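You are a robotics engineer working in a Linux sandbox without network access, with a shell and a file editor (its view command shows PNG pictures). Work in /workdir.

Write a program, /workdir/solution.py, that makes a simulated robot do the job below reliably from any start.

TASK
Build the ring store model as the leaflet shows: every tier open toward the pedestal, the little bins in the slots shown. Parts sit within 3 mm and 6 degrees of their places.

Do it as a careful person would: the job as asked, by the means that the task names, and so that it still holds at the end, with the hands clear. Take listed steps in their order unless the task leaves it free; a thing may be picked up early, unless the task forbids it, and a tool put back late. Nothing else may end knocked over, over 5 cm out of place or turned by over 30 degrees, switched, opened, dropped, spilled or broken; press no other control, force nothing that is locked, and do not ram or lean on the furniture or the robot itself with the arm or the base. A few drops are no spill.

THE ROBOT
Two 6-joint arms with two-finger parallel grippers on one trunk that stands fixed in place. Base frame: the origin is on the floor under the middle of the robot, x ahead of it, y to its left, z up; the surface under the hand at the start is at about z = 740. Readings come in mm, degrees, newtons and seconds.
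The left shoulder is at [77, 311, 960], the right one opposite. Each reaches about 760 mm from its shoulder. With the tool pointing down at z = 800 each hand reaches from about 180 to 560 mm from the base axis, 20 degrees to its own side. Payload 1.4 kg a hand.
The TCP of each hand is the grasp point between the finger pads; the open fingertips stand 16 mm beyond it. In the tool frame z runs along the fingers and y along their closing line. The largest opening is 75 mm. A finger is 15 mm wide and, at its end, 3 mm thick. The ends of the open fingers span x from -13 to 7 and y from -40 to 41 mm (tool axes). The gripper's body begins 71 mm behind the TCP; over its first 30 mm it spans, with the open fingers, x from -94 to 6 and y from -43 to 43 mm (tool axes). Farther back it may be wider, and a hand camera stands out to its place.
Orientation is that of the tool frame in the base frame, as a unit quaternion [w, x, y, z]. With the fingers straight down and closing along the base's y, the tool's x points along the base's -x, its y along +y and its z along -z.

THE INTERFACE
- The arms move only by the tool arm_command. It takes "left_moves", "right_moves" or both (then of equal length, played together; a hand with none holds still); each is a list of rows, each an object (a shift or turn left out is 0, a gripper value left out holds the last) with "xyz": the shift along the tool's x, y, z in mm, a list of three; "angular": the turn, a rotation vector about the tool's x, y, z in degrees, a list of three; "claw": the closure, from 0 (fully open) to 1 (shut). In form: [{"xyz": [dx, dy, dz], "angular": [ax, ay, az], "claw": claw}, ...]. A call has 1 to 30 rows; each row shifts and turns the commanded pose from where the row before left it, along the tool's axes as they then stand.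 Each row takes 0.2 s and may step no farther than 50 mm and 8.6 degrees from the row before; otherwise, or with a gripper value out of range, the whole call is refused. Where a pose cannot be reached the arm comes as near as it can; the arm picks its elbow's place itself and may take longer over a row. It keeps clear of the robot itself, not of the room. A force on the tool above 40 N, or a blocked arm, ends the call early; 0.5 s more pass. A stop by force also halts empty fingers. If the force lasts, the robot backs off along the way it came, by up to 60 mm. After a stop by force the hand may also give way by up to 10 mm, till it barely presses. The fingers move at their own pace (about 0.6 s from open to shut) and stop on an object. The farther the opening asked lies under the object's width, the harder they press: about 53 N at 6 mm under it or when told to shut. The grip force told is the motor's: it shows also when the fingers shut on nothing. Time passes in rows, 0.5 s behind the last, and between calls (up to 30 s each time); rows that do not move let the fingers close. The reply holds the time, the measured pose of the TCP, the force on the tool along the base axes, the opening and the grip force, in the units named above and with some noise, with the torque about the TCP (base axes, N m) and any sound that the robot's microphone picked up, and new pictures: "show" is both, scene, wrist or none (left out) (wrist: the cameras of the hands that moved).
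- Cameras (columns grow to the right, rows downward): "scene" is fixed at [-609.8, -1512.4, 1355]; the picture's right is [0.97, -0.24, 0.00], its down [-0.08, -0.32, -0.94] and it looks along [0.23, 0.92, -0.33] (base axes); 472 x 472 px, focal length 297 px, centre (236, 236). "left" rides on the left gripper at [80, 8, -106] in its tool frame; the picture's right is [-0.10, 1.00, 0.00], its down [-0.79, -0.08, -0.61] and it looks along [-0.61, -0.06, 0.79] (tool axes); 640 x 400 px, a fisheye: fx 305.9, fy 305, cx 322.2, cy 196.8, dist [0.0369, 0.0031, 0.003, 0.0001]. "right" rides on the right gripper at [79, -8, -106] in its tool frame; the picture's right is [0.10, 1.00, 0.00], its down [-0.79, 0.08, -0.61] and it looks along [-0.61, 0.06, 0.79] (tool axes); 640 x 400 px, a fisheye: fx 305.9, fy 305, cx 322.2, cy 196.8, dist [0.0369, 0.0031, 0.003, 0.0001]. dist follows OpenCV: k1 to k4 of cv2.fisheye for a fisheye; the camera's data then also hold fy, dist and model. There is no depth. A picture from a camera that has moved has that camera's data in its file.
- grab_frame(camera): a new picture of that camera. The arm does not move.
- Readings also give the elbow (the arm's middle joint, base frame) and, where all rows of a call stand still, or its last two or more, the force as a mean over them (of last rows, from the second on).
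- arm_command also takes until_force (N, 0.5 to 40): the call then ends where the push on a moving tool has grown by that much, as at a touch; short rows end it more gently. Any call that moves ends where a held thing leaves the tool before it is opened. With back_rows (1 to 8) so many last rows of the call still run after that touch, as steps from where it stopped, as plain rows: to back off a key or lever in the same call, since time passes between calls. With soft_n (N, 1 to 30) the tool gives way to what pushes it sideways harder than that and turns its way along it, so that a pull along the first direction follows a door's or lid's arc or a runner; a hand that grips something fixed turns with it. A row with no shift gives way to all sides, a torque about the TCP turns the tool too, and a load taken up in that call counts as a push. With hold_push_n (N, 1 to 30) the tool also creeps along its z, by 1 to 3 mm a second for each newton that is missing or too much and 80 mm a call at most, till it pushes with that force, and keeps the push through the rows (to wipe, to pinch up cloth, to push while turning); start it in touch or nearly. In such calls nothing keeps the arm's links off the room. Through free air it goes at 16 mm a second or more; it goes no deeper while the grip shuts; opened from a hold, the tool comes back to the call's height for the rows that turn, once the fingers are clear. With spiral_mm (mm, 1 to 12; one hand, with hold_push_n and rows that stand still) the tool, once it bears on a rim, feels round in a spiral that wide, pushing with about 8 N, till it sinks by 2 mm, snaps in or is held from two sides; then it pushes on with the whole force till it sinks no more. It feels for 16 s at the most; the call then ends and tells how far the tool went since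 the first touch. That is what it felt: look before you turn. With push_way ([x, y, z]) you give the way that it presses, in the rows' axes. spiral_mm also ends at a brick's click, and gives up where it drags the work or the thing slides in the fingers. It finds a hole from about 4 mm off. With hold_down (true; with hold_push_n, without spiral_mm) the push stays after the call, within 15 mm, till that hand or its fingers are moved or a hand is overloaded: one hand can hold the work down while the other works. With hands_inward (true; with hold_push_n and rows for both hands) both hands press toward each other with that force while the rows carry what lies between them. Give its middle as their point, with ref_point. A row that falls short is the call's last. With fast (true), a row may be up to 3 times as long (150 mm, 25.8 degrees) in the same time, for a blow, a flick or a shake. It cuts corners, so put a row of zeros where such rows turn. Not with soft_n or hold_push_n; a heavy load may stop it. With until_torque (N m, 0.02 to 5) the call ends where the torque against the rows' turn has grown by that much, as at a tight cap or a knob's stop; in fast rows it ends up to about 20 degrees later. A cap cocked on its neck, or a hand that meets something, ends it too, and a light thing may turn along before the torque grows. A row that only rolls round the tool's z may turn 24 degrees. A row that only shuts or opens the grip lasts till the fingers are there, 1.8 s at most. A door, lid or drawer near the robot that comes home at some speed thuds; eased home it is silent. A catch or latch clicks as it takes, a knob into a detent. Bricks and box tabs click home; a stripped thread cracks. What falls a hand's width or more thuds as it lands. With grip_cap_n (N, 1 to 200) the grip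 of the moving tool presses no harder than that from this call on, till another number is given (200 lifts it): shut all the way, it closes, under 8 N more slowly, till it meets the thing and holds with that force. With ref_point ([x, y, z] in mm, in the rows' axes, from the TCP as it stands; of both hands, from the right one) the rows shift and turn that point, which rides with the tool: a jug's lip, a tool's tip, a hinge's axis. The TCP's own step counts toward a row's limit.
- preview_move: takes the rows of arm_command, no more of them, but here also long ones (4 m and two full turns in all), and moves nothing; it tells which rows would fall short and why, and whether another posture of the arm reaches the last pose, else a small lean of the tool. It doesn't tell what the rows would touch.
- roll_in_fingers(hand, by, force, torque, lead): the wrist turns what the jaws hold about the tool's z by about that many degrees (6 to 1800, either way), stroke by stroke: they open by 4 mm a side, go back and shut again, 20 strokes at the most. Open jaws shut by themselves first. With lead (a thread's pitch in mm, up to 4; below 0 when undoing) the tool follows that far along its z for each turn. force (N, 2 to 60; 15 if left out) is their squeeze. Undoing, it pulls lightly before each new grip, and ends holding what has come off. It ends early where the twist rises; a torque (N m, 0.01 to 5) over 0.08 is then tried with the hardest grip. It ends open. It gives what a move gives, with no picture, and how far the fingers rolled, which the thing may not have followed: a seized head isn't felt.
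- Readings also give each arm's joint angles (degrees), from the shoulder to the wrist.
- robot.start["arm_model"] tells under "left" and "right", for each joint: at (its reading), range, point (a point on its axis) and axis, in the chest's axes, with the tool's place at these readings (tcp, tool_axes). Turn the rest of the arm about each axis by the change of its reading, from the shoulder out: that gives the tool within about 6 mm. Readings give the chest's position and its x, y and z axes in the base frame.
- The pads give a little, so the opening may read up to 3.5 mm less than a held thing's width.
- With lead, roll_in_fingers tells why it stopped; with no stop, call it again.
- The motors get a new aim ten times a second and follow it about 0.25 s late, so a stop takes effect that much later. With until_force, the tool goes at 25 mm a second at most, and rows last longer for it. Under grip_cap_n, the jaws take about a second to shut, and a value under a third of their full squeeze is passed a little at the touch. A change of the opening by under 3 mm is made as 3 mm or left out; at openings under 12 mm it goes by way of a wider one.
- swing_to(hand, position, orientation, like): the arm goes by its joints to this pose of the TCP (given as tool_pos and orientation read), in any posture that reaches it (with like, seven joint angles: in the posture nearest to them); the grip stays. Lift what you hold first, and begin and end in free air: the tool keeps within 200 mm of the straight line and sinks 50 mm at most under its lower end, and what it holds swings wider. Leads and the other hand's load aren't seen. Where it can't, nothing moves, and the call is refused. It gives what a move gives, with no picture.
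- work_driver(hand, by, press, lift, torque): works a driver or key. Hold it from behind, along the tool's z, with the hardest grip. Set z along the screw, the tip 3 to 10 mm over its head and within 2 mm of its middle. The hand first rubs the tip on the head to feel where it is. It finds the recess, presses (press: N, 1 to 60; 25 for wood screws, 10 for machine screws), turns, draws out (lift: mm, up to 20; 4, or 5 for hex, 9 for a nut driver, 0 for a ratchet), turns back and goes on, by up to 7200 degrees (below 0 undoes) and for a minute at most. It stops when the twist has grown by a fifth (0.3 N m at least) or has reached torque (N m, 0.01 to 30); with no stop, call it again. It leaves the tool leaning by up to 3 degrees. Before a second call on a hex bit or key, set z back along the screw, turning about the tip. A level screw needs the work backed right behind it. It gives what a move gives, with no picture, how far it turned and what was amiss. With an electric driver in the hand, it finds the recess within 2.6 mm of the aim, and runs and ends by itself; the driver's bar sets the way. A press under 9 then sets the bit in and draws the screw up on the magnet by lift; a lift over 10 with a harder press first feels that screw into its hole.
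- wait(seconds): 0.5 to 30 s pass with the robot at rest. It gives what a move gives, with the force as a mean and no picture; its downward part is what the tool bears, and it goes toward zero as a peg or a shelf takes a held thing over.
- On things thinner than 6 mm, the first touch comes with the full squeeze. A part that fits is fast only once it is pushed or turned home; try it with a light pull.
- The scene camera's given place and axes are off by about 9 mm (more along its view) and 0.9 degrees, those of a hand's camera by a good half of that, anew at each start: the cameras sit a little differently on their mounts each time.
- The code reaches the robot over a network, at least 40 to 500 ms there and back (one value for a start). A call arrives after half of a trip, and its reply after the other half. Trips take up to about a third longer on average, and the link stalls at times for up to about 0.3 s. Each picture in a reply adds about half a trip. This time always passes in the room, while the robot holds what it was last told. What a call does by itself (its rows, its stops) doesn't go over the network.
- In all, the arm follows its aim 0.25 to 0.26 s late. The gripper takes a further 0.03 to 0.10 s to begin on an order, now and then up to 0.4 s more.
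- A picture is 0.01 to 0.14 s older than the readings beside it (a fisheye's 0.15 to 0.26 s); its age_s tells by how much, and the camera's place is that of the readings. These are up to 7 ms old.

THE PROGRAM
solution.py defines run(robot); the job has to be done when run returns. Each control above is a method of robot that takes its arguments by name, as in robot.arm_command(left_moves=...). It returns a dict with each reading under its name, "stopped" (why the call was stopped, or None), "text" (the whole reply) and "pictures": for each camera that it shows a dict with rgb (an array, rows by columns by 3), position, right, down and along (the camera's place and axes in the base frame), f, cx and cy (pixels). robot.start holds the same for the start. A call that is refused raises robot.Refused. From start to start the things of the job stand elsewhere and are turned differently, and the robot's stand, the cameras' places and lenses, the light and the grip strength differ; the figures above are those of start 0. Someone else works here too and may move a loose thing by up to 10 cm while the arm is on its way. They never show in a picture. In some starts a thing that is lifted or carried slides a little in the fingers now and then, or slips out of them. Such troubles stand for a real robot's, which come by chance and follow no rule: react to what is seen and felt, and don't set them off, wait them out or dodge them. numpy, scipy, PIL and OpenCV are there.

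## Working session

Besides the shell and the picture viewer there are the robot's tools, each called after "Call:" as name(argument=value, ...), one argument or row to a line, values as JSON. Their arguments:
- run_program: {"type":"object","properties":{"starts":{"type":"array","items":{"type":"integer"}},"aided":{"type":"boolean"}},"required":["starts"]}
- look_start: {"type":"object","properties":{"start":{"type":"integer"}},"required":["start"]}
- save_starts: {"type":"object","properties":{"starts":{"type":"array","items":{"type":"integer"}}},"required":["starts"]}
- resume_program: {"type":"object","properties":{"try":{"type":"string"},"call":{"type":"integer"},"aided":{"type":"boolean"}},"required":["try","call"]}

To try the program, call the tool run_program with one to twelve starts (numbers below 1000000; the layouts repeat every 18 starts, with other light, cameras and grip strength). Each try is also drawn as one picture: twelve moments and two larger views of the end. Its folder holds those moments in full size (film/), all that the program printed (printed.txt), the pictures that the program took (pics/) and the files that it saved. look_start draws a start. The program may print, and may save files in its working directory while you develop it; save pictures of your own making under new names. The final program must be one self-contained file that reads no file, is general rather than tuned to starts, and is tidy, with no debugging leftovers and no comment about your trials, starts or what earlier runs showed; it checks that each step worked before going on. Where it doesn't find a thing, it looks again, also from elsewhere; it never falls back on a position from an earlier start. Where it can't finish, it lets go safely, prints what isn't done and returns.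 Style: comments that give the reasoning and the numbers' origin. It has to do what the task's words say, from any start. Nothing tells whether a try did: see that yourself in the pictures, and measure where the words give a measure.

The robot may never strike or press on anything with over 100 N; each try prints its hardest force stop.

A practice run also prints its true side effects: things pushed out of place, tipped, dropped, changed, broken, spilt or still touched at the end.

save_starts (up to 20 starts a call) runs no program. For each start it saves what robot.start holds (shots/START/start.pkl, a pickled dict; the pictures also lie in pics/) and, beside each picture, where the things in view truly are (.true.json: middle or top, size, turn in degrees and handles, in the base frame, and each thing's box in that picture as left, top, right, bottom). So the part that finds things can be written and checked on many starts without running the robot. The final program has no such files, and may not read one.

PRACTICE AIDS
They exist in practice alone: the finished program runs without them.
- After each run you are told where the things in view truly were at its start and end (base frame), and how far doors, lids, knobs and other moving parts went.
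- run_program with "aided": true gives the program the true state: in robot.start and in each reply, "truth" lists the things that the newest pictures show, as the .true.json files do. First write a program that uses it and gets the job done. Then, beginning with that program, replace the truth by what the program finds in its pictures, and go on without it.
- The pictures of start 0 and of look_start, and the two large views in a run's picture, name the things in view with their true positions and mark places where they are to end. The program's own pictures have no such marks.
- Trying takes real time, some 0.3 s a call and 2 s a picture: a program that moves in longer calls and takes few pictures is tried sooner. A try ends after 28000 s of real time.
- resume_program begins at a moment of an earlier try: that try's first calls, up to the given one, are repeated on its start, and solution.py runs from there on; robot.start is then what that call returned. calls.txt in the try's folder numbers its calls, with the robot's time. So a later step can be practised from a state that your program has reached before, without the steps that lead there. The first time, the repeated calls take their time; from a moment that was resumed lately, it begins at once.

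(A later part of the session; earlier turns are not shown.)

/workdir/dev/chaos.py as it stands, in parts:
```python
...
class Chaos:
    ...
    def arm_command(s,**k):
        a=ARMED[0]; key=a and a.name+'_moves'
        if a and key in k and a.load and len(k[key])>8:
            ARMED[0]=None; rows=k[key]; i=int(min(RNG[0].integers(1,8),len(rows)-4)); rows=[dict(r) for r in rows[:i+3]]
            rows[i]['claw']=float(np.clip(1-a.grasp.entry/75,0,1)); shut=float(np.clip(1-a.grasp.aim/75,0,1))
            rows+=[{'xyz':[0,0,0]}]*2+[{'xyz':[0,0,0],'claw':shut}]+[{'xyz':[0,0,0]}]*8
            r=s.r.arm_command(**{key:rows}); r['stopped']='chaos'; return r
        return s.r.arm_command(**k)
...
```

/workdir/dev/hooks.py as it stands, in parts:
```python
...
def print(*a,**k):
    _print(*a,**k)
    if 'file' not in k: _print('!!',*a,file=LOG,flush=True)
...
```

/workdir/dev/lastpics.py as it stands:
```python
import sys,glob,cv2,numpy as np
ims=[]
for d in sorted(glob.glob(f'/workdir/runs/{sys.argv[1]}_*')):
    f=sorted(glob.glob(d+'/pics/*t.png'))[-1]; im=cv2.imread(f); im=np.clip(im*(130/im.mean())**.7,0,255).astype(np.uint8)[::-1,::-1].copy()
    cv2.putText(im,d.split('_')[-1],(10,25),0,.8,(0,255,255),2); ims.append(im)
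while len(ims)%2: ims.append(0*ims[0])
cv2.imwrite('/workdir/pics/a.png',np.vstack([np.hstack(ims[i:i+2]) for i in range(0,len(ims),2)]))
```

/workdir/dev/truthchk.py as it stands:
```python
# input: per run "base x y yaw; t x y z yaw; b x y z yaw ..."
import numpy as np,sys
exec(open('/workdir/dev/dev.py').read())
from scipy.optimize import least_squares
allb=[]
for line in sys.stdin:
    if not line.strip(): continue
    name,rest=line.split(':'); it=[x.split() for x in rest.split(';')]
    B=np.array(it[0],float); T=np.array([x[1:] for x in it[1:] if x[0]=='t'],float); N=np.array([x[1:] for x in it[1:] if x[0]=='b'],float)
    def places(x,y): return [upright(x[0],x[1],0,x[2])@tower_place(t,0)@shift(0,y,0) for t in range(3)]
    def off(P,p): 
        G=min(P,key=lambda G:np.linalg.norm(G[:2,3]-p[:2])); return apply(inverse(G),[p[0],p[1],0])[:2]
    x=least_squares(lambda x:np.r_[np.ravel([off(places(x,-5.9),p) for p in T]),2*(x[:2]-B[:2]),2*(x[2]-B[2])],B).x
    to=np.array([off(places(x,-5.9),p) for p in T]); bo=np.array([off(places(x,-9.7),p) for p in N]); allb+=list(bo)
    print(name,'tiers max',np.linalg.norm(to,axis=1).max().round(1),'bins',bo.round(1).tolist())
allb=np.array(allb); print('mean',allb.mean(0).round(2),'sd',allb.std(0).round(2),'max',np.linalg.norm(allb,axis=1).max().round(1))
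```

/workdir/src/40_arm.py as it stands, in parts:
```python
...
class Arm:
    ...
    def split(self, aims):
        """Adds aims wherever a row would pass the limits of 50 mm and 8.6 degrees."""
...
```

View /workdir/pics/a.png

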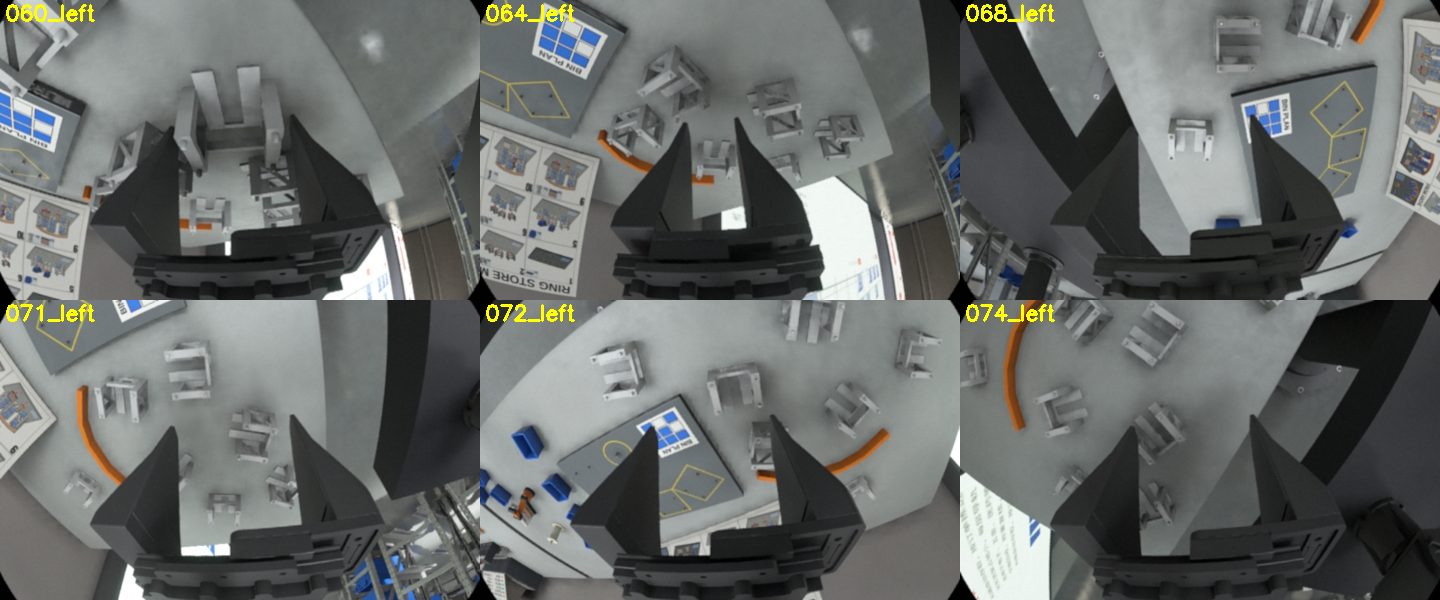

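```bash
cd /workdir; cat src/55_plan.py
```

```text
# ---------------------------------------------------------------------------
# Planning: which arm takes a part, how, and by which way
# ---------------------------------------------------------------------------

HOVER = 60.0        # height from which the hand looks at a part before it comes down
LOW_HOVER = 32.0    # the least such height, at which the fingertips just clear the part
BIN_RISE = 58.0     # a bin has to come in over its tier's studs

# `hand` is the hand's pose in the part's frame. The fingers come down in the pose `pick` at the opening `entry`
# and meet the part at `width` on their way to `aim`: they either shut on it or spread against a bin's walls.
Grasp = namedtuple("Grasp", "hand pick entry width aim cost balls")


# Where a fallen part can be pinched: the closing line, the width, and x, y and z of points in its upright frame.
X, Y, Z = np.eye(3)
PINCHES = {"tier": [(X, 58, [0], (-16, 0, 16), (6, 20, 33)), (Y, 44, (-24.5, 24.5), [0], (10, 30)),
                    (Z, 39, (-24.5, 24.5), [0], [19.5])],
           "bin": [(X, 36, [0], (-19, 0, 19), [24]), (X, 33, [0], (-17, 0, 17), [8]),
                   (Y, 55, (-10, 0, 10), [0], [24]), (Y, 52, (-9, 0, 9), [0], [8])],
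           "beam": [(line, width, *on_beam(angle, [[x, 0, 9]]).T)
                    for angle, x in ((-35, 10), (-17.5, 0), (0, 0), (17.5, 0), (35, -10))
                    for line, width in ((Z, 18), (rot(2, angle)[:3, 1], 9))],
           "sign": [(X, 60, [0], [0], (5, 22, 38)), (Y, 5, (-21, 21), [0], [38]), (Z, 48, (-21, 21), [0], [24])],
           "pedestal": [(X, 31, [0], [0], [44]), (X, 22, [0], [0], (16, 30)), (X, 40, [0], [0], [1.2]),
                        (Z, 55, [0], [0], [27.5])],
           "figure": [(X, 18, [0], [-11.9], [66.8]), (X, 18, [0], [23.7], [72]), (Y, 48, [0], [4.2], [67]),
                      (X, 26, [0], [0], [16]), (Y, 26, [0], [0], [16]),
                      (unit(3 * Y + Z), 11, [0], [-5.4], [46.8]), (unit(9 * Z - 2 * Y), 6, [0], [8], [71.6])]}
# Leans from which a part falls back to rest: about half of what would tip it over, for the upright beam two thirds.
LEAN = {"tier": 24, "bin": 12, "beam": 44, "sign": 14, "pedestal": 20, "figure": 8,
        "beam on its back": 12, "beam on its front": 8}


def clear_of(shape, hand, opening):
    """Whether the open hand gets to a pose from straight above without touching the shape."""
    balls = hand_balls(opening)
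    points = apply(hand, balls[:, :3]) + np.arange(0, 66, 5)[:, None, None] * UP
    return (shape.depth(points.reshape(-1, 3)).reshape(-1, len(balls)) > balls[:, 3] + balls[:, 4]).all()


@lru_cache(maxsize=None)
def grasps_of(kind):
    grasps = []

    def add(point, yaws, pad, width, play, cost, pitches=(-30, -20, -10, 0, 10, 20, 25, 30, 35, 40, 45, 50), skew=0):
        """`pad(pitch)` is the point of the finger pads, in tool x and z, that goes to `point`.

        With a skew the hand comes down askew, and the closing fingers turn the part into line.
        """
        entry, aim = min(width + 2 * play, OPEN), 0 if play > 0 else width + 12
        for yaw, pitch, turn in product(yaws, pitches, {skew, -skew}):
            x, z = pad(pitch)
            hand, pick = (shift(*point) @ hand_down(yaw + a, pitch) @ shift(-x, 0, -z) for a in (0, turn))
            balls = hand_balls(entry, width).copy()
            if play < 0:    # what is inside the bin can touch nothing else
                balls[apply(hand, balls[:, :3])[:, 2] < 31, 3] = -50
            # Steep hands keep the camera clear of things and give it the better view.
            grasps.append(Grasp(hand, pick, entry, width, aim, cost + ((pitch - 10) / 45) ** 2, balls))

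    def tip(ahead):
        return lambda pitch: (-1 + ahead(pitch) * np.cos(pitch * RAD), 16 - ahead(pitch) * np.sin(pitch * RAD))

    far, farthest = (40, 45, 50), (50, 54, 57)
    if kind == "tier":
        add((0, 0, 36), (90, -90), lambda pitch: (-7, 0), 58, 8, 0)
        for side in (-1, 1):
            add((0, 16 * side, 33), (-90 * side,), lambda pitch: (-3, 6), 58, 8, 0.8, far)
            add((24.5 * side, 0, 30), (0, 180), lambda pitch: (-3, 6), 44, 8, 0.8)
        for x, y in STUDS:
            add((x, y, 35), (-90 * np.sign(y),), lambda pitch: (-2, 10), 9, 20, 4, farthest, skew=32)
    elif kind == "bin":
        # A finger flares to one side, so its tip stands off the middle to leave equal room at the rim.
        add((0, 0, 14), (90, -90), tip(lambda pitch: 0.31 * pitch - 6), 16, -7.5, 0, range(-15, 46, 5))
        add((0, 0, 25), (90, -90), lambda pitch: (-3, 6), 37, 10, 1)
        add((0, 0, 25), (0, 180), lambda pitch: (-3, 6), 56, 9, 1)
        add((0, 0, 25), (90, -90), lambda pitch: (-3, 6), 37, 17, 2, far, skew=22)
    elif kind == "beam":
        for angle, x in ((-35, 18), (-35, 0), (-17.5, 0), (0, 0), (17.5, 0), (35, 0), (35, -18)):
            point = on_beam(angle, [x, 1.1 if angle % 35 else 0, 9])
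            add(point, (angle, angle + 180), lambda pitch: (-1.5, 13), 9, 9, (abs(angle) + abs(x)) / 50)
            add(point + 4 * UP, (angle, angle + 180), lambda pitch: (-1.5, 13), 9, 22, 4, far, skew=30)
    elif kind == "sign":
        add((0, 0, 38), (90, -90), lambda pitch: (-3, 6), 60, 7.5, 0)
        add((0, 0, 36), (0, 180), lambda pitch: (-3, 6), 5, 10, 0.7)
        add((0, 0, 36), (0, 180), lambda pitch: (-3, 6), 5, 22, 2, far, skew=25)
        for side in (-1, 1):
            add((-20 * side, 0, 42), (90 - 90 * side,), lambda pitch: (-2, 8), 5, 22, 4, farthest, skew=35)
    elif kind == "pedestal":
        add((0, 0, 46), range(0, 360, 15), lambda pitch: (-3, 6), 31, 10, 0)
    elif kind == "figure":
        add((0, -11.9, 66.8), (90, -90), lambda pitch: (-4, 4), 18, 10, 0)
        add((0, 4.2, 67), (0, 180), lambda pitch: (-3, 6), 48, 8, 0.8)
        add((0, 24, 73), (-90,), lambda pitch: (-2, 8), 18, 10, 1.5, np.arange(25, 45, 1.5))    # reaches farthest
        add((0, -11.9, 66.8), (90, -90), lambda pitch: (-4, 4), 18, 22, 2, far + (58, 66), skew=20)
    else:
        part, rest = RESTS[kind]
        pitches = (-50, -45, -40, -35, -30, 0, 20, 30, 35, 37.5, 40, 42.5, 45, 47.5, 50, 55, 60)
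        for line, width, *spots in PINCHES[part]:
            line = rest[:3, :3] @ line
            yaw = np.arctan2(line[1], line[0]) / RAD
            for x, y, z in apply(rest, list(product(*spots))) if abs(line[2]) < 0.2 else ():
                # 12 mm keep the fingertips well off the table; the higher the point, the freer the hand.
                pinch = (x, y, max(z, min(12, z + 5.5))), (yaw + 90, yaw - 90), lambda pitch: (-1.5, 9), width
                cost = (SHAPES[kind].high[2] - z + 1.5 * abs(x) * (part == "beam")) / 50
                add(*pinch, 8 if part == "tier" else 10, cost, pitches)
                if width < 40 and part != "tier":
                    add(*pinch, 19, cost + 2, (30, 37.5, 42.5, 45), skew=25)
        grasps = [grasp for grasp in grasps if clear_of(SHAPES[kind], grasp.pick, grasp.entry)]
    return grasps


@lru_cache(maxsize=None)
def hand_balls(*openings):
    """Balls that fill the wrist and the hand at these openings: tool x, y, z, radius, and the room each needs."""
    balls = [(x, y, -70, 16, 7) for x in (-86, -58, -30, -3) for y in (-46, -16, 16, 46)]
    balls += [(-44, 0, -110, 33, 7), (-44, 0, -140, 33, 7), (-44, 0, -170, 42, 7)]
    balls += [(85, y, -113, 22, 7) for y in (-8, 8)] + [(55, 0, -115, 14, 7), (25, 0, -115, 14, 7)]
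    for z, count in ((14.3, 2), (5, 3), (-5, 4), (-17, 4), (-30, 4), (-44, 5)):
        near, far, thick = (np.interp(-z, -FINGER_CUTS[:, 0], FINGER_CUTS[:, k]) for k in (1, 2, 3))
        for x, radius in np.linspace((near - thick / 2, thick / 2), (far + thick / 3, thick / 3), count):
            balls += [(x, side * (opening / 2 + radius), z, radius, 2) for side in (-1, 1) for opening in openings]
    return np.array(balls)


class Room:
    """Distances to the table and to the things on it, each taken as solid from its top down.

    A pose that is clear of them is also clear all the way up from there.
    """

    LEVELS = TABLE_Z + np.r_[0:60:3, 60:160:4, 160:290:16].astype(np.float32)

    def __init__(self, things, low=(100, -850), high=(950, 750), cell=4.0):
        self.low, self.cell = np.array(low, float), cell
        self.size = np.ceil((np.array(high) - low) / cell).astype(int)
        tops = np.full(self.size, TABLE_Z, np.float32)
        for thing in things:
            planes = thing.shape.planes @ inverse(thing.pose)
            for corners, faces in zip(thing.shape.solids, thing.shape.faces):
                cells = self.cells(apply(thing.pose, corners))
                (i0, j0), (i1, j1) = cells.min(0), cells.max(0) + 1
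                xy = self.low + cell * np.moveaxis(np.mgrid[i0:i1, j0:j1], 0, -1)
                up, free = planes[faces, 2], -xy @ planes[faces, :2].T - planes[faces, 3]
                z = (free + 0.5 * cell * np.sqrt(np.abs(1 - up * up))) / np.where(np.abs(up) < 1e-4, 1e-4, up)
                top, bottom = z[..., up > -1e-4].min(-1), z[..., up <= -1e-4].max(-1)
                tops[i0:i1, j0:j1] = np.maximum(tops[i0:i1, j0:j1], np.where(top > bottom, top, 0))
        self.across = np.zeros((*self.size, len(self.LEVELS)), np.float32)
        for k, level in enumerate(self.LEVELS[:-1]):
            open_air = np.uint8(tops <= level + 0.5)
            self.across[..., k + 1] = cv2.distanceTransform(open_air, cv2.DIST_L2, 5).clip(0, 999) * cell

    @classmethod
    def about(cls, things, pose):
        """A finer one for the reach of a hand round one place."""
        near = [thing for thing in things if gap(thing.pose, pose) < 300 + thing.shape.radius]
        return cls(near, pose[:2, 3] - 300, pose[:2, 3] + 300, 2.0)

    def cells(self, points):
        return np.rint((points[..., :2] - self.low) / self.cell).astype(int).clip(0, self.size - 1)

    def distance(self, points):
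        i, j = np.moveaxis(self.cells(points), -1, 0)
        above = (points[..., 2:].astype(np.float32) - self.LEVELS).clip(0)
        return np.sqrt((self.across[i, j] ** 2 + above ** 2).min(-1))


def body_distance(points):
    """Distance to the robot's own cross beam, shoulders and mast, at the size at which its controller avoids them."""
    x, y, z = np.moveaxis(points, -1, 0)
    beam = np.linalg.norm(np.stack([x - 165, np.abs(y) - 505, z - 868]).clip(0), axis=0)
    shoulders = np.hypot((np.hypot(x - 60, np.abs(y) - 300) - 65).clip(0), (z - 980).clip(0))
    return np.minimum(np.minimum(beam, shoulders), np.hypot(x, y) - 70)


def leeway(arm, q, balls, room):
    """For joint angles: the least room that any ball has, as a multiple of what it must have."""
    def placed(T):
        return (balls[..., :3] @ T[..., :3, :3].swapaxes(-1, -2)) + T[..., None, :3, 3]

    shoulder, tool = arm_frames(arm.side, q)
    true, read = placed(arm.hand_at(q)), placed(tool)
    # Drawn far in, the hand's camera can meet the upper arm, which the controller takes as 35 mm round.
    local = apply(inverse(shoulder), read)
    upper_arm = np.linalg.norm(local - local.clip(0, UPPER_ARM) * UP, axis=-1) - 38
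    body = np.min([body_distance(true), body_distance(read), upper_arm], 0)
    return np.minimum((room.distance(true) - balls[..., 3]) / balls[..., 4], (body - balls[..., 3]) / 5).min(-1)


def rate(arm, hands, balls, rise, room):
    """Cost of each hand pose (by part pose and grasp): 0 is easy, infinite is impossible."""
    q = np.stack([arm.joints_for(hands), arm.joints_for(shift(0, 0, rise) @ hands)])
    slack, reached = joint_room(q).min(0), joint_room(q, LEAST_BEND).min(0) > 1
    costs = np.where(reached, (1 - slack / 25).clip(0) ** 2 + 4 * (slack < 1), np.inf)
    i, j = np.nonzero(reached)
    if room is not None and len(i):
        free = leeway(arm, q[0, i, j], balls[j], room)
        costs[i, j] += np.where(free > 1, 1.5 * (1 - (free - 1) / 3).clip(0) ** 2, np.inf)
    return costs


def polar(side, turn, radius, z, pitch, twist):
    """A hand pose about the shoulder's axis; a turn above 0 swings it toward the robot's middle."""
    return shift(60, 300 * side, z) @ rot(2, -side * turn) @ shift(radius, 0, 0) @ hand_down(-side * twist, pitch)


def route(arm, goal, balls, room):
    """Corners of a way to the goal's joint readings: straight up, across by the joints and straight down."""
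    ups = [arm.column(arm.hand_at(q), 200, 25) for q in (arm.links, goal)]
    # Drawn in to this posture, the hand and what it holds pass over the finished model.
    drawn_in = arm.joints_for(polar(arm.side, 0, 330, 1010, 5, 0))[1:4]
    # On the way the hand trails and cuts corners, so it needs more room than at rest.
    balls = np.c_[balls[:, :4], np.full(len(balls), 22)]

    def over_something(q):
        below = apply(arm.hand_at(q) @ arm.held, arm.load.shape.points[::8]) * [1, 1, 0] + (PLATE_Z + 30) * UP
        return room.distance(below).min() < 15

    # A load that may come to hang far down had better pass over nothing.
    wary = arm.may_dangle and not over_something(goal)

    @lru_cache(maxsize=None)
    def free(a, b):
        q = np.linspace(a, b, int(np.abs(np.subtract(a, b)).max() / 1.5) + 2)
        room_left = leeway(arm, q, balls, room).min()
        return 0.6 * min(room_left, 1) if wary and over_something(q) else room_left

    ways = []
    for i, j in product((0, 1, 2, 4, 6, 8), repeat=2):
        a, b = ups[0][i], ups[1][j]
        over_a, over_b = (np.r_[q[0], drawn_in, q[4:]] for q in (a, b))
        for corners in ([a, b], [a, over_a, b], [a, over_b, b], [a, over_a, over_b, b]):
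            length = 25 * (i + j) + 5 * np.linalg.norm(np.diff(corners, axis=0), axis=1).sum() + 30 * len(corners)
            ways.append((length, i, j, list(map(tuple, corners))))
    best = 0.25, None
    for _, i, j, corners in sorted(ways):
        room_left = min(free(a, b) for a, b in zip(corners, corners[1:]))
        if room_left > best[0] + 0.05:
            best = room_left, [*ups[0][1:i + 1], *np.repeat(corners, 2, 0)[:-1], *ups[1][j::-1]]
        if room_left > 1:
            break
    if best[1] is None:
        raise Setback(f"no free way for the {arm.name} arm")
    return best[1]


# A move leaves a thing at `goal` as this `kind`; `place` names a place on the model, or is None on the table.
Move = namedtuple("Move", "cost thing arm grasp goal kind place")


def cheapest(moves):
    return min(moves, key=lambda move: move.cost)


def likeness(hands, other):
    """1 for hand poses that are turned as the other is, falling to 0 at 20 degrees from that."""
    return (1 - np.linalg.norm((hands - other)[..., :3, :3], axis=(-2, -1)) / 0.5).clip(0)


class Planner:
    """Chooses the next move. `things` is everything on the table, built or loose; `model` is what will stand."""

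    def __init__(self, arms, things, model):
        self.arms, self.things, self.model = arms, things, model
        self.misfits = []       # the moves by which a part has not gone home
        # The table's edges are not measured; it is there wherever the kit lay.
        corners = np.vstack([apply(t.pose, t.shape.corners)[:, :2] for t in things if t.kind != "leaflet"])
        self.table = ConvexHull(corners).equations

    def without(self, *some):
        return [thing for thing in self.things if thing not in some]

    def options(self, grasps, poses, room, picking=False, rise=LOW_HOVER):
        """Costs by pose, arm and grasp."""
        hands = np.array([grasp.pick if picking else grasp.hand for grasp in grasps])
        balls = np.array([grasp.balls for grasp in grasps])
        blocks = np.array_split(poses, 1 + len(poses) * len(grasps) // (1000 if room else 20000))      # to spare memory
        return np.vstack([np.stack([rate(arm, block[:, None] @ hands, balls, rise, room) for arm in self.arms], 1)
                          for block in blocks])

    def picks(self, thing, among=None):
        """Costs of picking a thing up, by arm and grasp; grasps like one that has failed cost more."""
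        room, grasps = Room.about(among or self.without(thing), thing.pose), grasps_of(thing.kind)
        costs = self.options(grasps, thing.pose[None], room, True)[0] + [grasp.cost for grasp in grasps]
        if tilt_of(thing.pose) > 6:     # coming straight down, the fingers can brush a thing that leans
            shape = thing.shape.placed(thing.pose)
            costs += [0 if clear_of(shape, thing.pose @ grasp.pick, grasp.entry) else 3 for grasp in grasps]
        for arm, failed in thing.failed:
            costs[self.arms.index(arm)] += 1.5 * likeness(np.array([grasp.hand for grasp in grasps]), failed.hand)
        return costs

    def building(self, loose, goals):
        """The best move toward having one of the loose things at one of the goals (poses by the place's name)."""
        kind, ends = loose[0].kind, []
        hands = np.array([grasp.hand for grasp in grasps_of(kind)])
        pitches = -np.arcsin(hands[:, 2, 0]) / RAD
        for place, goal in goals.items():
            poses = goal @ rot(2, np.arange(0, 360, max(SYMMETRY.get(kind, 360), 15)))
            rise = BIN_RISE if kind == "bin" else LOW_HOVER
            costs = self.options(grasps_of(kind), poses, Room.about(self.things, goal), rise=rise)
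            # A camera that looks straight down on a bin or the beam cannot tell its height, nor the beam's tilt.
            if kind == "bin":
                costs += 2.5 * (pitches < -7)
            elif kind in ("tier", "sign"):      # held by a corner, it would tip when pressed home
                costs += 9 * (pitches > 49) * (abs(hands[:, 0, 3]) > 10)
            elif kind == "beam":    # held off its middle, it can swing down onto the towers
                costs += 2.5 * (pitches < 5) + 10 * (pitches < -5) + 9 * (abs(hands[:, 0, 3]) > 25)
            for move in self.misfits:
                if move.place == place:
                    share = likeness(poses[:, None] @ hands, move.goal @ move.grasp.hand)
                    costs[:, self.arms.index(move.arm)] += 6 * share
            ends.append((costs.min(0), poses[costs.argmin(0)], kind, place))
        return self.best_move(loose, ends)

    def righting(self, thing):
        """The best move toward standing a fallen thing up.

        The hand can tip it by about a quarter turn at a time; set down with a lean, it falls the rest of the way.
        The beam can only be rolled toward one finger; to come upright, it is let go with room for that finger under it.
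        """
        room, grasps, ends = Room(self.without(thing) + self.model, cell=3.0), grasps_of(thing.kind), []
        lying, rolled = RESTS[thing.kind].pose, thing.part == "beam"
        for kind in KINDS[thing.part]:
            tilt, tip = tilt_of(RESTS[kind].pose), RESTS[kind].pose @ inverse(lying)
            if tilt > tilt_of(lying) - 45:
                continue
            spots = self.spots(kind, room, 50)
            for angle in np.linspace(0, LEAN.get(kind, LEAN[thing.part]), 3):
                lean = from_vector(np.r_[0, 0, 0, angle * unit(np.cross(tip[:3, 2], UP))])
                lean = raised(lean, 14 * (kind == "beam") - apply(lean, SHAPES[kind].corners)[:, 2].min())
                hands, shape = [lean @ tip @ grasp.hand for grasp in grasps], SHAPES[kind].placed(lean)
                some = [g for g, hand in enumerate(hands) if tilt_of(hand) > 115
                        and (rolled or abs(hand[2, 1]) < 0.2 and clear_of(shape, hand, grasps[g].entry))]
                costs = np.full((len(spots), 2, len(grasps)), np.inf)
                if some:
                    costs[..., some] = self.options([grasps[g] for g in some], spots @ lean @ tip, room)
                    costs += np.linalg.norm(spots[:, :2, 3] - thing.pose[:2, 3], axis=1)[:, None, None] / 600
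                    ends.append((costs.min(0) + angle / 15 + tilt / 30, spots[costs.argmin(0)] @ lean, kind, None))
        return self.best_move([thing], ends)

    def best_move(self, loose, ends):
        """Each of the `ends` has the costs and poses of setting a thing there (by arm and grasp), kind and place."""
        picks, moves = {thing: self.picks(thing) for thing in loose}, []
        for thing, (costs, poses, kind, place) in product(loose, ends):
            a, g = np.unravel_index((picks[thing] + costs).argmin(), costs.shape)
            moves.append(Move(picks[thing][a, g] + costs[a, g], thing, self.arms[a], grasps_of(thing.kind)[g],
                              poses[a, g], kind, place))
        best = cheapest(moves)
        if best.cost > 2.5:
            onward = np.min([end[0] for end in ends], 0)
            easiest = sorted(loose, key=lambda thing: picks[thing].min())[:3]
            best = cheapest([best] + [self.relay(thing, picks[thing], onward) for thing in easiest])
        if best.cost == np.inf:
            best = cheapest([best] + [move for thing in loose for move in self.clearing(thing)])
        return best

    def clearing(self, thing):
        """Moves that take a loose neighbour out of the hand's way to the thing."""
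        for other in self.without(thing):
            if other.loose and gap(other.pose, thing.pose) < 170 + other.shape.radius:
                if self.picks(thing, self.without(thing, other)).min() < np.inf:
                    yield self.relay(other, self.picks(other), 0, thing)

    def rescue(self):
        """A move for a loose thing that the growing model would put out of the hands' reach, if there is one."""
        fixed = [thing for thing in self.things if not thing.loose]
        for thing in self.without(*fixed):
            if gap(thing.pose, fixed[0].pose) < 350 and self.picks(thing, fixed + self.model).min() > 4:
                move = self.relay(thing, self.picks(thing), 0)
                if move.cost < np.inf:
                    return move
        return None

    def spots(self, kind, room, step=30):
        """Poses on the table with 25 mm of room all round."""
        shape, points = SHAPES[kind], grid((230, -640), (620, 600), step, TABLE_Z)
        turns = rot(2, np.arange(0, SYMMETRY.get(kind, 360), 15))
        poses = (np.array([shift(*point) for point in points])[:, None] @ turns).reshape(-1, 4, 4)
        outline = apply(poses, shape.corners[ConvexHull(shape.corners[:, :2]).vertices])
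        inner = apply(poses, shape.points[::len(shape.points) // 25])
        i, j = np.moveaxis(room.cells(np.concatenate([outline, inner], 1)), -1, 0)
        on_table = (outline[..., :2] @ self.table[:, :2].T + self.table[:, 2]).max((1, 2)) < 0
        return poses[on_table & (room.across[i, j, 1].min(1) > 25)]

    def relay(self, thing, picks, onward, shunned=None):
        """A move to a spot on the table from which the thing can be taken in a better way."""
        room, grasps = Room(self.without(thing) + self.model, cell=3.0), grasps_of(thing.kind)
        poses = self.spots(thing.kind, room, 30 if thing.kind == thing.part else 60)
        if shunned:
            poses = poses[np.linalg.norm(poses[:, :2, 3] - shunned.pose[:2, 3], axis=1) > 200 + thing.shape.radius]
        onward = onward + np.array([grasp.cost for grasp in grasps])
        extra = 1 + thing.moves / 2 + np.linalg.norm(poses[:, :2, 3] - thing.pose[:2, 3], axis=1) / 600
        # Reach alone is quick to rate; only the best spots are then checked for room.
        for check in (None, room):
            costs = self.options(grasps, poses, check)
            # Where no spot serves at once, one that can be taken in many ways leads on to another.
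            variety = 12 - 4 * np.isfinite(costs).mean((1, 2))
            total = (costs + picks).min((1, 2)) + np.minimum((costs + onward).min((1, 2)), variety) + extra
            best = np.argsort(total)[:120]
            poses, costs, total, extra = poses[best], costs[best], total[best], extra[best]
        a, g = np.unravel_index((costs[0] + picks).argmin(), picks.shape)
        return Move(total[0], thing, self.arms[a], grasps[g], poses[0], thing.kind, None)

    def refuge(self, arm):
        """A spot to set down what an arm holds; as the last choice, the one that it came from."""
        room = Room(self.without(arm.load) + self.model, cell=3.0)
        poses = self.spots(arm.load.kind, room)
        costs = rate(arm, poses[:, None] @ inverse(arm.held), arm.grasp.balls[None], LOW_HOVER, room)[:, 0]
        costs += np.linalg.norm(poses[:, :2, 3] - arm.hand[:2, 3], axis=1) / 600
        return poses[costs.argmin()] if np.isfinite(costs).any() else arm.origin

    def views(self, point, count, distance=170, pitch=0):
        """Up to `count` empty arms and joint readings that show a point from different sides, at about this pitch."""
        arms = [arm for arm in self.arms if not arm.load]
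        yaws, pitches = np.array(list(product(range(0, 360, 20), (-15, 0, 15, 30, 45)))).T
        hands = shift(*point) @ hand_down(yaws, pitches) @ shift(-10, 0, -distance)
        balls = hand_balls(OPEN) + [0, 0, 0, 15, 0]
        room = Room(self.things)
        costs = np.array([rate(arm, hands[:, None], balls[None], 0, room)[:, 0] for arm in arms])
        costs += np.abs(pitches - pitch) / 45
        for _ in range(count):
            a, i = np.unravel_index(costs.argmin(), costs.shape)
            if costs[a, i] < np.inf:
                yield arms[a], arms[a].joints_for(hands[i])
            costs += 3 * (1 - np.abs(wrap(yaws - yaws[i])) / 100).clip(0)
```

```bash
cd /workdir; cat dev/hooks.py; cat dev/dev.py; cat dev/stub.py; grep -l "slipped out" runs/*/printed.txt | wc -l; grep -h "slipped out" runs/0[4-6]*/printed.txt | sed 's/.*the \([a-z]*\) has slipped.*/\1/' | sort | uniq -c
```

```text
# dev wrapper: logging, overlays, state saving
exec(open('/workdir/dev/dev.py').read())
LOG=open('log.txt','w'); IMS=[]; CALLS=[0]; T0=time.time()
def log(*a): print(*a,file=LOG,flush=True)
class Counting:
    def __init__(s,r): s.r=r; s.start=r.start; s.Refused=r.Refused
    def __getattr__(s,n):
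        f=getattr(s.r,n)
        def g(**k):
            CALLS[0]+=1; r=f(**k); x=[l for l in r['text'].split('\n') if not l.startswith(('left_','right_','chest','t:','left j','right j','stops so far','head pan'))]
            if x: log('    call',CALLS[0],x)
            return r
        return g
def gname(arm,g):
    H=g.hand; return f"{arm.name[0].upper()}w{g.width}y{wrap(yaw_of(H@rot(1,180))):.0f}p{np.arcsin(-H[2,0])/RAD:.0f}{'' if np.allclose(H,g.pick) else 'S'}"
def wrapm(cls,name,after=None,before=None):
    f=getattr(cls,name)
    def g(s,*a,**k):
        b=before(s,*a,**k) if before else None
        r=f(s,*a,**k)
        if after: after(s,r,b,*a,**k)
        return r
    setattr(cls,name,g)
def state(b):
    return dict(call=CALLS[0],steps=b.steps and [[tuple(p) for p in s] for s in b.steps],things=[(t.kind,t.pose,t.place,[]) for t in b.things],table=b.planner.table,
        arms=[{k:getattr(a,k) for k in('errors','eye','sag','way','aim')} for a in b.arms])
def restore(b,S):
    CALLS[0]=S['call']; b.steps=[[Place(*p) for p in s] for s in S['steps']]
    for k,T,p,f in S['things']: t=Thing(k,T); t.place,t.failed=p,f; b.things.append(t)
    b.base=b.things[0]; b.planner=Planner(b.arms,b.things,[Thing(p.kind,b.base.pose@p.pose) for s in b.steps for p in s]); b.planner.table=S['table']
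    for a,d in zip(b.arms,S['arms']): a.__dict__.update(d); a.anchored=True
NM=[0]
def flush():
    if IMS: os.makedirs('m',exist_ok=True); mosaic(IMS[-16:],4,f'm/{NM[0]:03d}.jpg'); IMS.clear()
def pre_carry(b,m):
    flush(); NM[0]=CALLS[0]; os.makedirs('st',exist_ok=True); pickle.dump(state(b),open(f'st/{CALLS[0]}.pkl','wb'))
    log(f"== call {CALLS[0]} real {time.time()-T0:.0f} {m.thing.kind} {to_vector(m.thing.pose)[[0,1,5]].round()} {gname(m.arm,m.grasp)} cost {m.cost:.1f} -> {m.place or to_vector(m.goal)[[0,1,5]].round()} {m.kind[len(m.thing.part):]}")
wrapm(Builder,'carry',before=pre_carry)
def shot(p,groups,text,crop='1.7'): IMS.append(label(draw(p,groups,crop,380),f'{CALLS[0]} {text}'))
REC=[]
def rec(b,p,tag,**k): REC.append(dict(tag=tag,call=p.call,given=p.given,h=p.arm.name,pose=p.pose,eye=p.arm.eye,w=p.arm.width,things=[(t.kind,t.pose,t.place) for t in b.things],**k))
_pi=Picture.__init__
def pinit(p,arm): _pi(p,arm); p.call=CALLS[0]; p.given=[round(float(x),1) for x in arm.reply['pictures'][arm.name]['position']]; p.width=arm.width
Picture.__init__=pinit
_sight=Builder.sight
def sight(b,p,t,off):
    old=t.pose; rec(b,p,'sight',i=b.things.index(t),off=off)
    try: return _sight(b,p,t,off)
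    finally:
        m=match(p,t.kind,t.pose,b.items(t)); log(f'  sight {m:.2f} moved',to_vector(inverse(old)@t.pose)[[0,1,2,5]].round(1)); shot(p,[([t.item],b.items(t))],f'sight {m:.2f}','1.7' if m>.25 else '4')
Builder.sight=sight
LAST={}
def post_load(b,r,old,p,others): LAST['load']=(match(p,p.arm.load.kind,p.hand@p.arm.held,others),to_vector(p.arm.held@inverse(old))); rec(b,p,'load',i=b.things.index(p.arm.load),old=old,held=p.arm.held); r or shot(p,[([(p.arm.load.shape,p.hand@p.arm.held)],[])],f"load {LAST['load'][0]:.2f}",'2.5')
wrapm(Builder,'sight_load',post_load,lambda b,p,o:p.arm.held)
_track=track
def track(*a,**k): LAST['fit']=_track(*a,**k); return LAST['fit']
def post_site(b,site,_,p,goal,others,*x):
    built=[(t.shape,site@t.pose) for t in b.things if t.place or t is b.base]; score=Edges(p,built,others).match('grey'); a=p.arm; rec(b,p,'site',goal=goal,site=site); LAST['site']=site,score
    if a.load:
        rel=to_vector(inverse(site@goal)@others[0][1]).round(1); log(f"  {CALLS[0]} rel {rel} site {to_vector(inverse(goal)@site@goal)[:3].round(1)} {score:.2f} load {LAST['load'][0]:.2f} {LAST['load'][1][[0,2,4]].round(1)} f {a.force.round()}")
        shot(p,[(others,built),(built,others)],f'{rel[:3]}')
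wrapm(Builder,'sight_site',post_site)
wrapm(Offset,'__init__',lambda o,r,_,k,g,T:LAST.__setitem__('off',((o.aside,o.highest,o.turn),to_vector(inverse(g)@T))))
def post_sits(b,r,_,p,t,goal,site,n):
    log('  sits',r,np.array(LAST['off'][0]).round(1),LAST['off'][1][[0,1,2,5]].round(1),f"site {LAST['site'][1]:.2f}"); shot(p,[([t.item],[(Shape([box(-900,900,-900,900,-900,900)],spacing=900),t.pose)])],f'done {r}','2.2')
wrapm(Builder,'sits',post_sits)
_print=print
def print(*a,**k):
    _print(*a,**k)
    if 'file' not in k: _print('!!',*a,file=LOG,flush=True)
wrapm(Arm,'grip',lambda a,r,_,o,**k:log('  grip',o,a.width,a.reply[a.name+'_finger_force']))
_cand=fit_freely
def fit_freely(part,pictures,known,point):
    t=time.time(); x=_cand(part,pictures,known,point)
    log(f'   cand {point.round()} {len(pictures)} pics',x and f'{x.kind} {to_vector(x.pose)[[0,1,2,5]].round()} tilt {tilt_of(x.pose):.0f} {x.match:.2f} n{len(x.sightings)}',f'{time.time()-t:.0f}s')
    return x
SEEK=[0]
def post_seek(b,t,_,part,near=None):
    SEEK[0]=0; log(f' seek {part} {CALLS[0]} ->',t and (t.kind,to_vector(t.pose)[[0,1,2,5]].round(),round(t.match,2)))
    for s in t.sightings if t else (): shot(s.picture,[([(t.shape,s.pose)],b.items(t))],f'seek {s.match:.2f}','2.5')
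wrapm(Builder,'seek',post_seek,lambda b,*a,**k:SEEK.__setitem__(0,1))
def dev_run(robot,resume=None,then=None):
    b=Builder(Counting(robot))
    try:
        if resume: restore(b,pickle.load(open(resume,'rb')))
        else:
            b.survey(); log('survey',round(time.time()-T0),[(t.kind,round(t.match,2)) for t in b.things])
        (then or Builder.build)(b)
    except Exception as e:
        import traceback; log(traceback.format_exc()); print('EXC',repr(e))
    pickle.dump(REC,open('rec.pkl','wb')); flush(); import resource; print('calls',CALLS[0],'MB',resource.getrusage(0).ru_maxrss//1024,'real',round(time.time()-T0),'missing',[p.name for s in b.steps for p in b.missing(s)][:3])
TRACE=[]
_cmd=Arm.command
def command(a,aims,opening=None,look=False,**k):
    e=dict(call=CALLS[0]+1,h=a.name,q0=a.q.copy(),aim0=a.aim.copy(),aims=np.array(aims),lag=a.sag.copy(),way=a.way.copy(),share=a.errors[6:12].copy(),load=a.load and a.load.kind,by=sys._getframe(1).f_code.co_name); TRACE.append(e)
    try: return _cmd(a,aims,opening,look,**k)
    finally: e.update(q=a.q.copy(),f=a.force.copy(),w=a.width)
Arm.command=command
_dev_run=dev_run
def dev_run(*a,**k):
    _dev_run(*a,**k); pickle.dump(TRACE,open('trace.pkl','wb'))
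import os; os.environ["OMP_NUM_THREADS"]=os.environ["OPENBLAS_NUM_THREADS"]="1"
import glob,pickle,json,sys,os,time
for _f in sorted(glob.glob('/workdir/src/[1-9]*.py')): exec(compile(open(_f).read(),_f,'exec'))
exec(open('/workdir/dev/draw.py').read())
class Fake:
    def __init__(s,r): s.start=r
def truth(s):
    th={}
    for f in glob.glob(f'/workdir/shots/{s%18}/pics/*.true.json'):
        for t in json.load(open(f))['things']: th[(t['name'],tuple(t['centre']))]=t
    out=[]
    for t in th.values():
        k=t['name'].split()[1]; T=upright(*t['centre'][:2],PLATE_Z if k=='base' else TABLE_Z,t['yaw'])
        out.append((k,T@shift(0,5.5,0) if k=='tier' else T))
    return out
def loadsurvey(d):
    L=pickle.load(open(d+'/survey.pkl','rb')); st=pickle.load(open('/workdir/shots/0/start.pkl','rb')); arms={h:Arm(Fake(st),h) for h in SIDES}
    def pic(e):
        a=arms[e['h']]; a.q=e['q']; a.aim=e['q']+e['lag']; a.width=e['w']; a.reply={'pictures':{e['h']:e['pic']}}; return Picture(a)
    P=[pic(e) for e in L[2:]]
    for a in arms.values(): a.eyescore=calibrate_eye(a,[p for p in P if p.arm is a])
    return arms,P
SURV={int(d.split('start')[1]):d for d in sorted(glob.glob('/workdir/runs/*')) if os.path.exists(d+'/survey.pkl')}
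def calibrated(s):
    arms,P=loadsurvey(SURV[s]); arms=list(arms.values()); S=[x for x in map(sight_base,P) if x]
    base=Thing('base',levelled(max(S,key=lambda x:x.count).pose,PLATE_Z),S); m=calibrate(arms,[base],P); return arms,P,base,m
cv2.setNumThreads(1)
exec(open('/workdir/dev/hooks.py').read())
def run(robot): dev_run(robot)
37
      8 beam
      5 bin
      8 figure
      7 pedestal
     40 tier
```

```bash
cd /workdir; python dev/truthchk.py <<'E'
121: 395 -60 -90; t 438 21 854 -55; t 464 -60 776 -90; t 464 -60 815 -90; b 434 19 850 124; b 435 -139 850 -126; t 438 21 776 -55; t 438 -141 854 -125; t 438 -141 815 -125; b 436 20 772 -56; b 435 -139 811 55; t 438 -141 776 -125; t 438 21 815 -55; t 464 -60 854 -90; b 460 -60 850 90; b 460 -61 811 89
122: 423 3 -97; t 457 -82 854 -132; t 476 79 854 -62; t 476 78 776 -62; b 488 -4 811 -97; b 474 77 850 -61; t 492 -5 854 -96; t 492 -5 776 -96; t 476 79 815 -62; b 453 -81 772 -133; b 453 -79 850 -132; t 457 -82 815 -132; t 491 -5 815 -96; t 457 -82 776 -132; b 473 77 772 -62; b 455 -81 811 48
123: 445 40 -90; t 514 40 815 -89; t 489 -41 854 -124; t 514 40 776 -89; b 485 119 772 126; b 485 120 850 -54; t 488 121 854 -55; t 489 121 815 -55; b 512 40 811 91; t 489 121 776 -55; t 514 40 854 -89; b 487 -39 850 -124; b 510 42 850 91
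124: 437 -95 -89; t 482 -175 815 -124; t 482 -175 776 -124; t 506 -93 854 -89; b 476 -15 772 125; b 480 -173 811 57; t 482 -175 854 -124; t 506 -93 815 -89; t 478 -13 776 -54; b 501 -94 850 91; b 478 -173 850 -123; t 506 -94 776 -89; t 478 -13 854 -54; t 478 -13 815 -54; b 480 -173 772 -124; b 503 -92 811 91
125: 383 39 2; t 300 79 815 38; t 380 108 776 2; t 380 108 815 2; b 461 84 811 -33; t 462 86 815 -33; t 381 108 854 2; b 380 105 850 -178; b 380 105 811 1; t 463 87 854 -33; t 300 79 776 38; t 300 79 854 38; b 303 76 850 37; b 460 85 850 -32
E
python dev/lastpics.py 066; cp pics/a.png pics/l066.png
```

```text
121 tiers max 0.3 bins [[-0.8, -0.9], [0.3, -0.1], [-0.5, 1.3], [0.3, -0.1], [0.0, -0.0], [1.0, -0.0]]
122 tiers max 0.8 bins [[-0.4, -0.1], [0.4, 1.3], [1.6, 0.0], [0.1, -1.3], [-0.0, 0.5], [0.3, 1.5]]
123 tiers max 0.6 bins [[-0.4, -0.3], [-1.3, 0.3], [0.0, 1.6], [-0.7, 1.3], [-2.0, -0.4]]
124 tiers max 0.6 bins [[0.2, 0.7], [-0.4, 0.9], [0.5, -1.1], [0.7, -0.8], [-0.4, 0.9], [-1.5, 1.0]]
125 tiers max 1.3 bins [[0.1, 1.5], [-0.3, 0.7], [-0.3, 0.7], [0.2, -0.4], [-1.3, 1.8]]
mean [-0.17  0.38] sd [0.74 0.85] max 2.2
```

View /workdir/pics/l066.png

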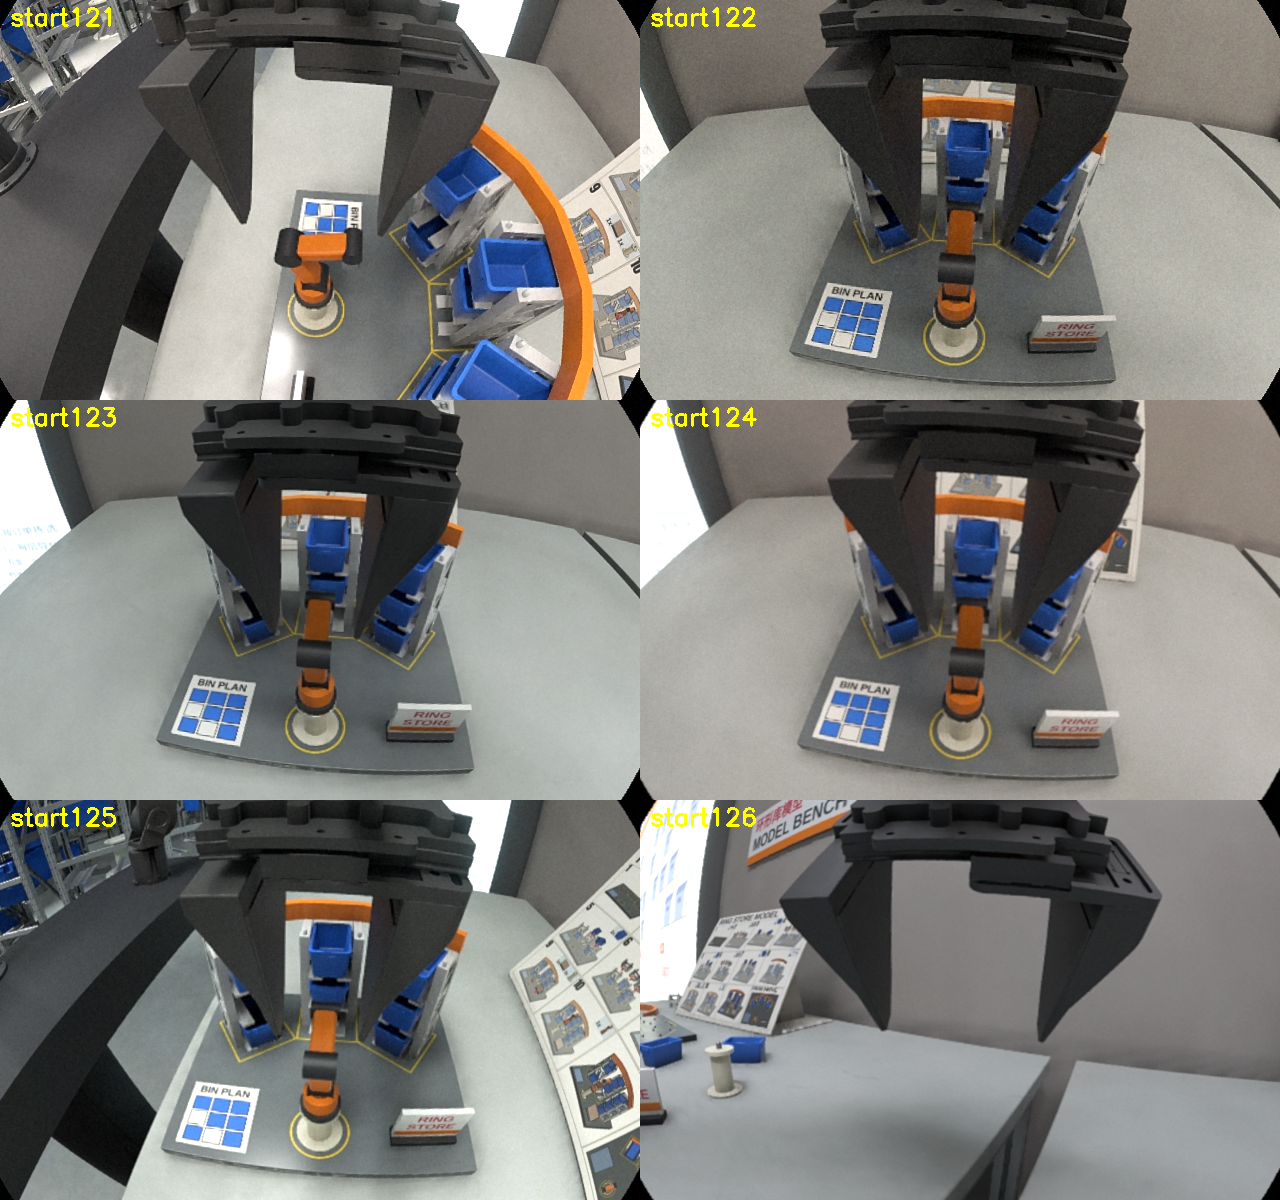

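```bash
cd /workdir; cat > solution.py <<'E'
import numpy as np
from scipy.spatial.transform import Rotation
def show(r,tag):
    t=[x for x in r.get('truth',[]) if 'tier' in x['name']]
    p=np.array(r['left_tool_pos'])
    print(tag,r['t'],p,r['left_gripper_width'],r['left_finger_force'],r['stopped'],[ (np.round(x['centre']).tolist(),x.get('yaw')) for x in t[:1]], [l for l in r['text'].split('\n') if 'sound' in l or 'hear' in l or 'thud' in l])
def run(robot):
    r=robot.start; show(r,'start')
    w,x,y,z=r['left_orientation']; R=Rotation.from_quat([x,y,z,w]).as_matrix()
    for i in range(8):
        d=R.T@np.array([4.,-1.5,10])
        r=robot.arm_command(left_moves=[{'xyz':d.tolist()}],show='both'); show(r,i)
E
```

```text
(no output)
```

Call:
resume_program(
  try="066_start126",
  call=43,
  aided=true,
)

```text
start 126: the program ran to its end; ended at 196 s after 8 calls; force stops 0; side effects: rm tier00 is still touched; picture: runs/067_start126/film.png
truly, at the start (base frame, mm): model base middle [478.0, 46.0, 751.0], turned -88.0 degrees; rack tier middle [290.0, 257.0, 762.0], turned -37.0 degrees; rack tier middle [384.0, 250.0, 762.0], turned 79.0 degrees; rack tier middle [295.0, 474.0, 762.0], turned 49.0 degrees; model bin middle [372.0, -393.0, 755.0], turned 97.0 degrees; model bin middle [334.0, -502.0, 755.0], turned 62.0 degrees; rack tier middle [294.0, 128.0, 762.0], turned -18.0 degrees; rack tier middle [465.0, 392.0, 762.0], turned -52.0 degrees; rack tier middle [331.0, 359.0, 762.0], turned 65.0 degrees; model bin middle [296.0, -402.0, 755.0], turned 144.0 degrees; model bin middle [420.0, -152.0, 755.0], turned -94.0 degrees; rack tier middle [482.0, 266.0, 762.0], turned 157.0 degrees; rack tier middle [683.0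, 404.0, 762.0], turned 115.0 degrees; rack tier middle [414.0, 516.0, 762.0], turned 163.0 degrees; model bin middle [310.0, -110.0, 755.0], turned 70.0 degrees; model bin middle [513.0, -181.0, 755.0], turned -66.0 degrees
truly, at the end (base frame, mm): model base middle [478.0, 46.0, 751.0], turned -88.0 degrees; rack tier middle [319.0, 235.0, 859.0], turned -38.0 degrees; rack tier middle [384.0, 250.0, 762.0], turned 79.0 degrees; rack tier middle [295.0, 474.0, 762.0], turned 49.0 degrees; model bin middle [372.0, -393.0, 755.0], turned 97.0 degrees; model bin middle [334.0, -502.0, 755.0], turned 62.0 degrees; rack tier middle [294.0, 128.0, 762.0], turned -18.0 degrees; rack tier middle [465.0, 392.0, 762.0], turned -52.0 degrees; rack tier middle [331.0, 359.0, 762.0], turned 65.0 degrees; model bin middle [296.0, -402.0, 755.0], turned 144.0 degrees; model bin middle [420.0, -152.0, 755.0], turned -94.0 degrees; rack tier middle [482.0, 266.0, 762.0], turned 157.0 degrees; rack tier middle [683.0, 404.0, 762.0], turned 115.0 degrees; rack tier middle [414.0, 516.0, 762.0], turned 163.0 degrees; model bin middle [310.0, -110.0, 755.0], turned 70.0 degrees; model bin middle [513.0, -181.0, 755.0], turned -66.0 degrees
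start 183.8 [292.1 260.6 797.7] 56.7 16.2 None [([295.0, 256.0, 791.0], -37.0)] []
0 185.3 [296.2 259.7 808.5] 56.7 15.1 None [([300.0, 255.0, 802.0], -37.0)] []
1 187.1 [300.5 258.5 818.4] 56.7 15.9 None [([304.0, 253.0, 812.0], -37.0)] []
2 188.3 [306.7 256.8 827.9] 56.7 15.9 None [([310.0, 252.0, 821.0], -37.0)] []
3 189.6 [310.4 255.1 837.2] 56.7 15.4 None [([313.0, 250.0, 831.0], -37.0)] []
4 191.4 [312.2 253.1 847. ] 56.6 15.9 None [([308.0, 238.0, 829.0], -38.0)] []
5 193.2 [316.7 251.6 857.7] 56.6 15.5 None [([313.0, 237.0, 840.0], -37.0)] []
6 194.4 [321.5 250.2 867.7] 56.6 15.7 None [([317.0, 235.0, 850.0], -37.0)] []
7 195.7 [325.4 249.1 877. ] 56.6 15.7 None [([321.0, 234.0, 859.0], -38.0)] []
```

```bash
cd /workdir; cat > solution.py <<'E'
import numpy as np
def show(r,tag):
    t=[x for x in r.get('truth',[]) if 'tier' in x['name']]
    print(tag,r['t'],r['left_tool_pos'],r['left_gripper_width'],r['left_finger_force'],r['stopped'],[ (np.round(x['centre']).tolist(),x.get('yaw')) for x in t[:2]], [l for l in r['text'].split('\n') if not l.startswith(('left_','right_','chest','t:','left j','right j'))][:6])
def run(robot):
    r=robot.start; show(r,'start')
    for i in range(3):
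        r=robot.arm_command(left_moves=[{'xyz':[0,0,0]}],show='both'); show(r,i)
E
```

```text
(no output)
```

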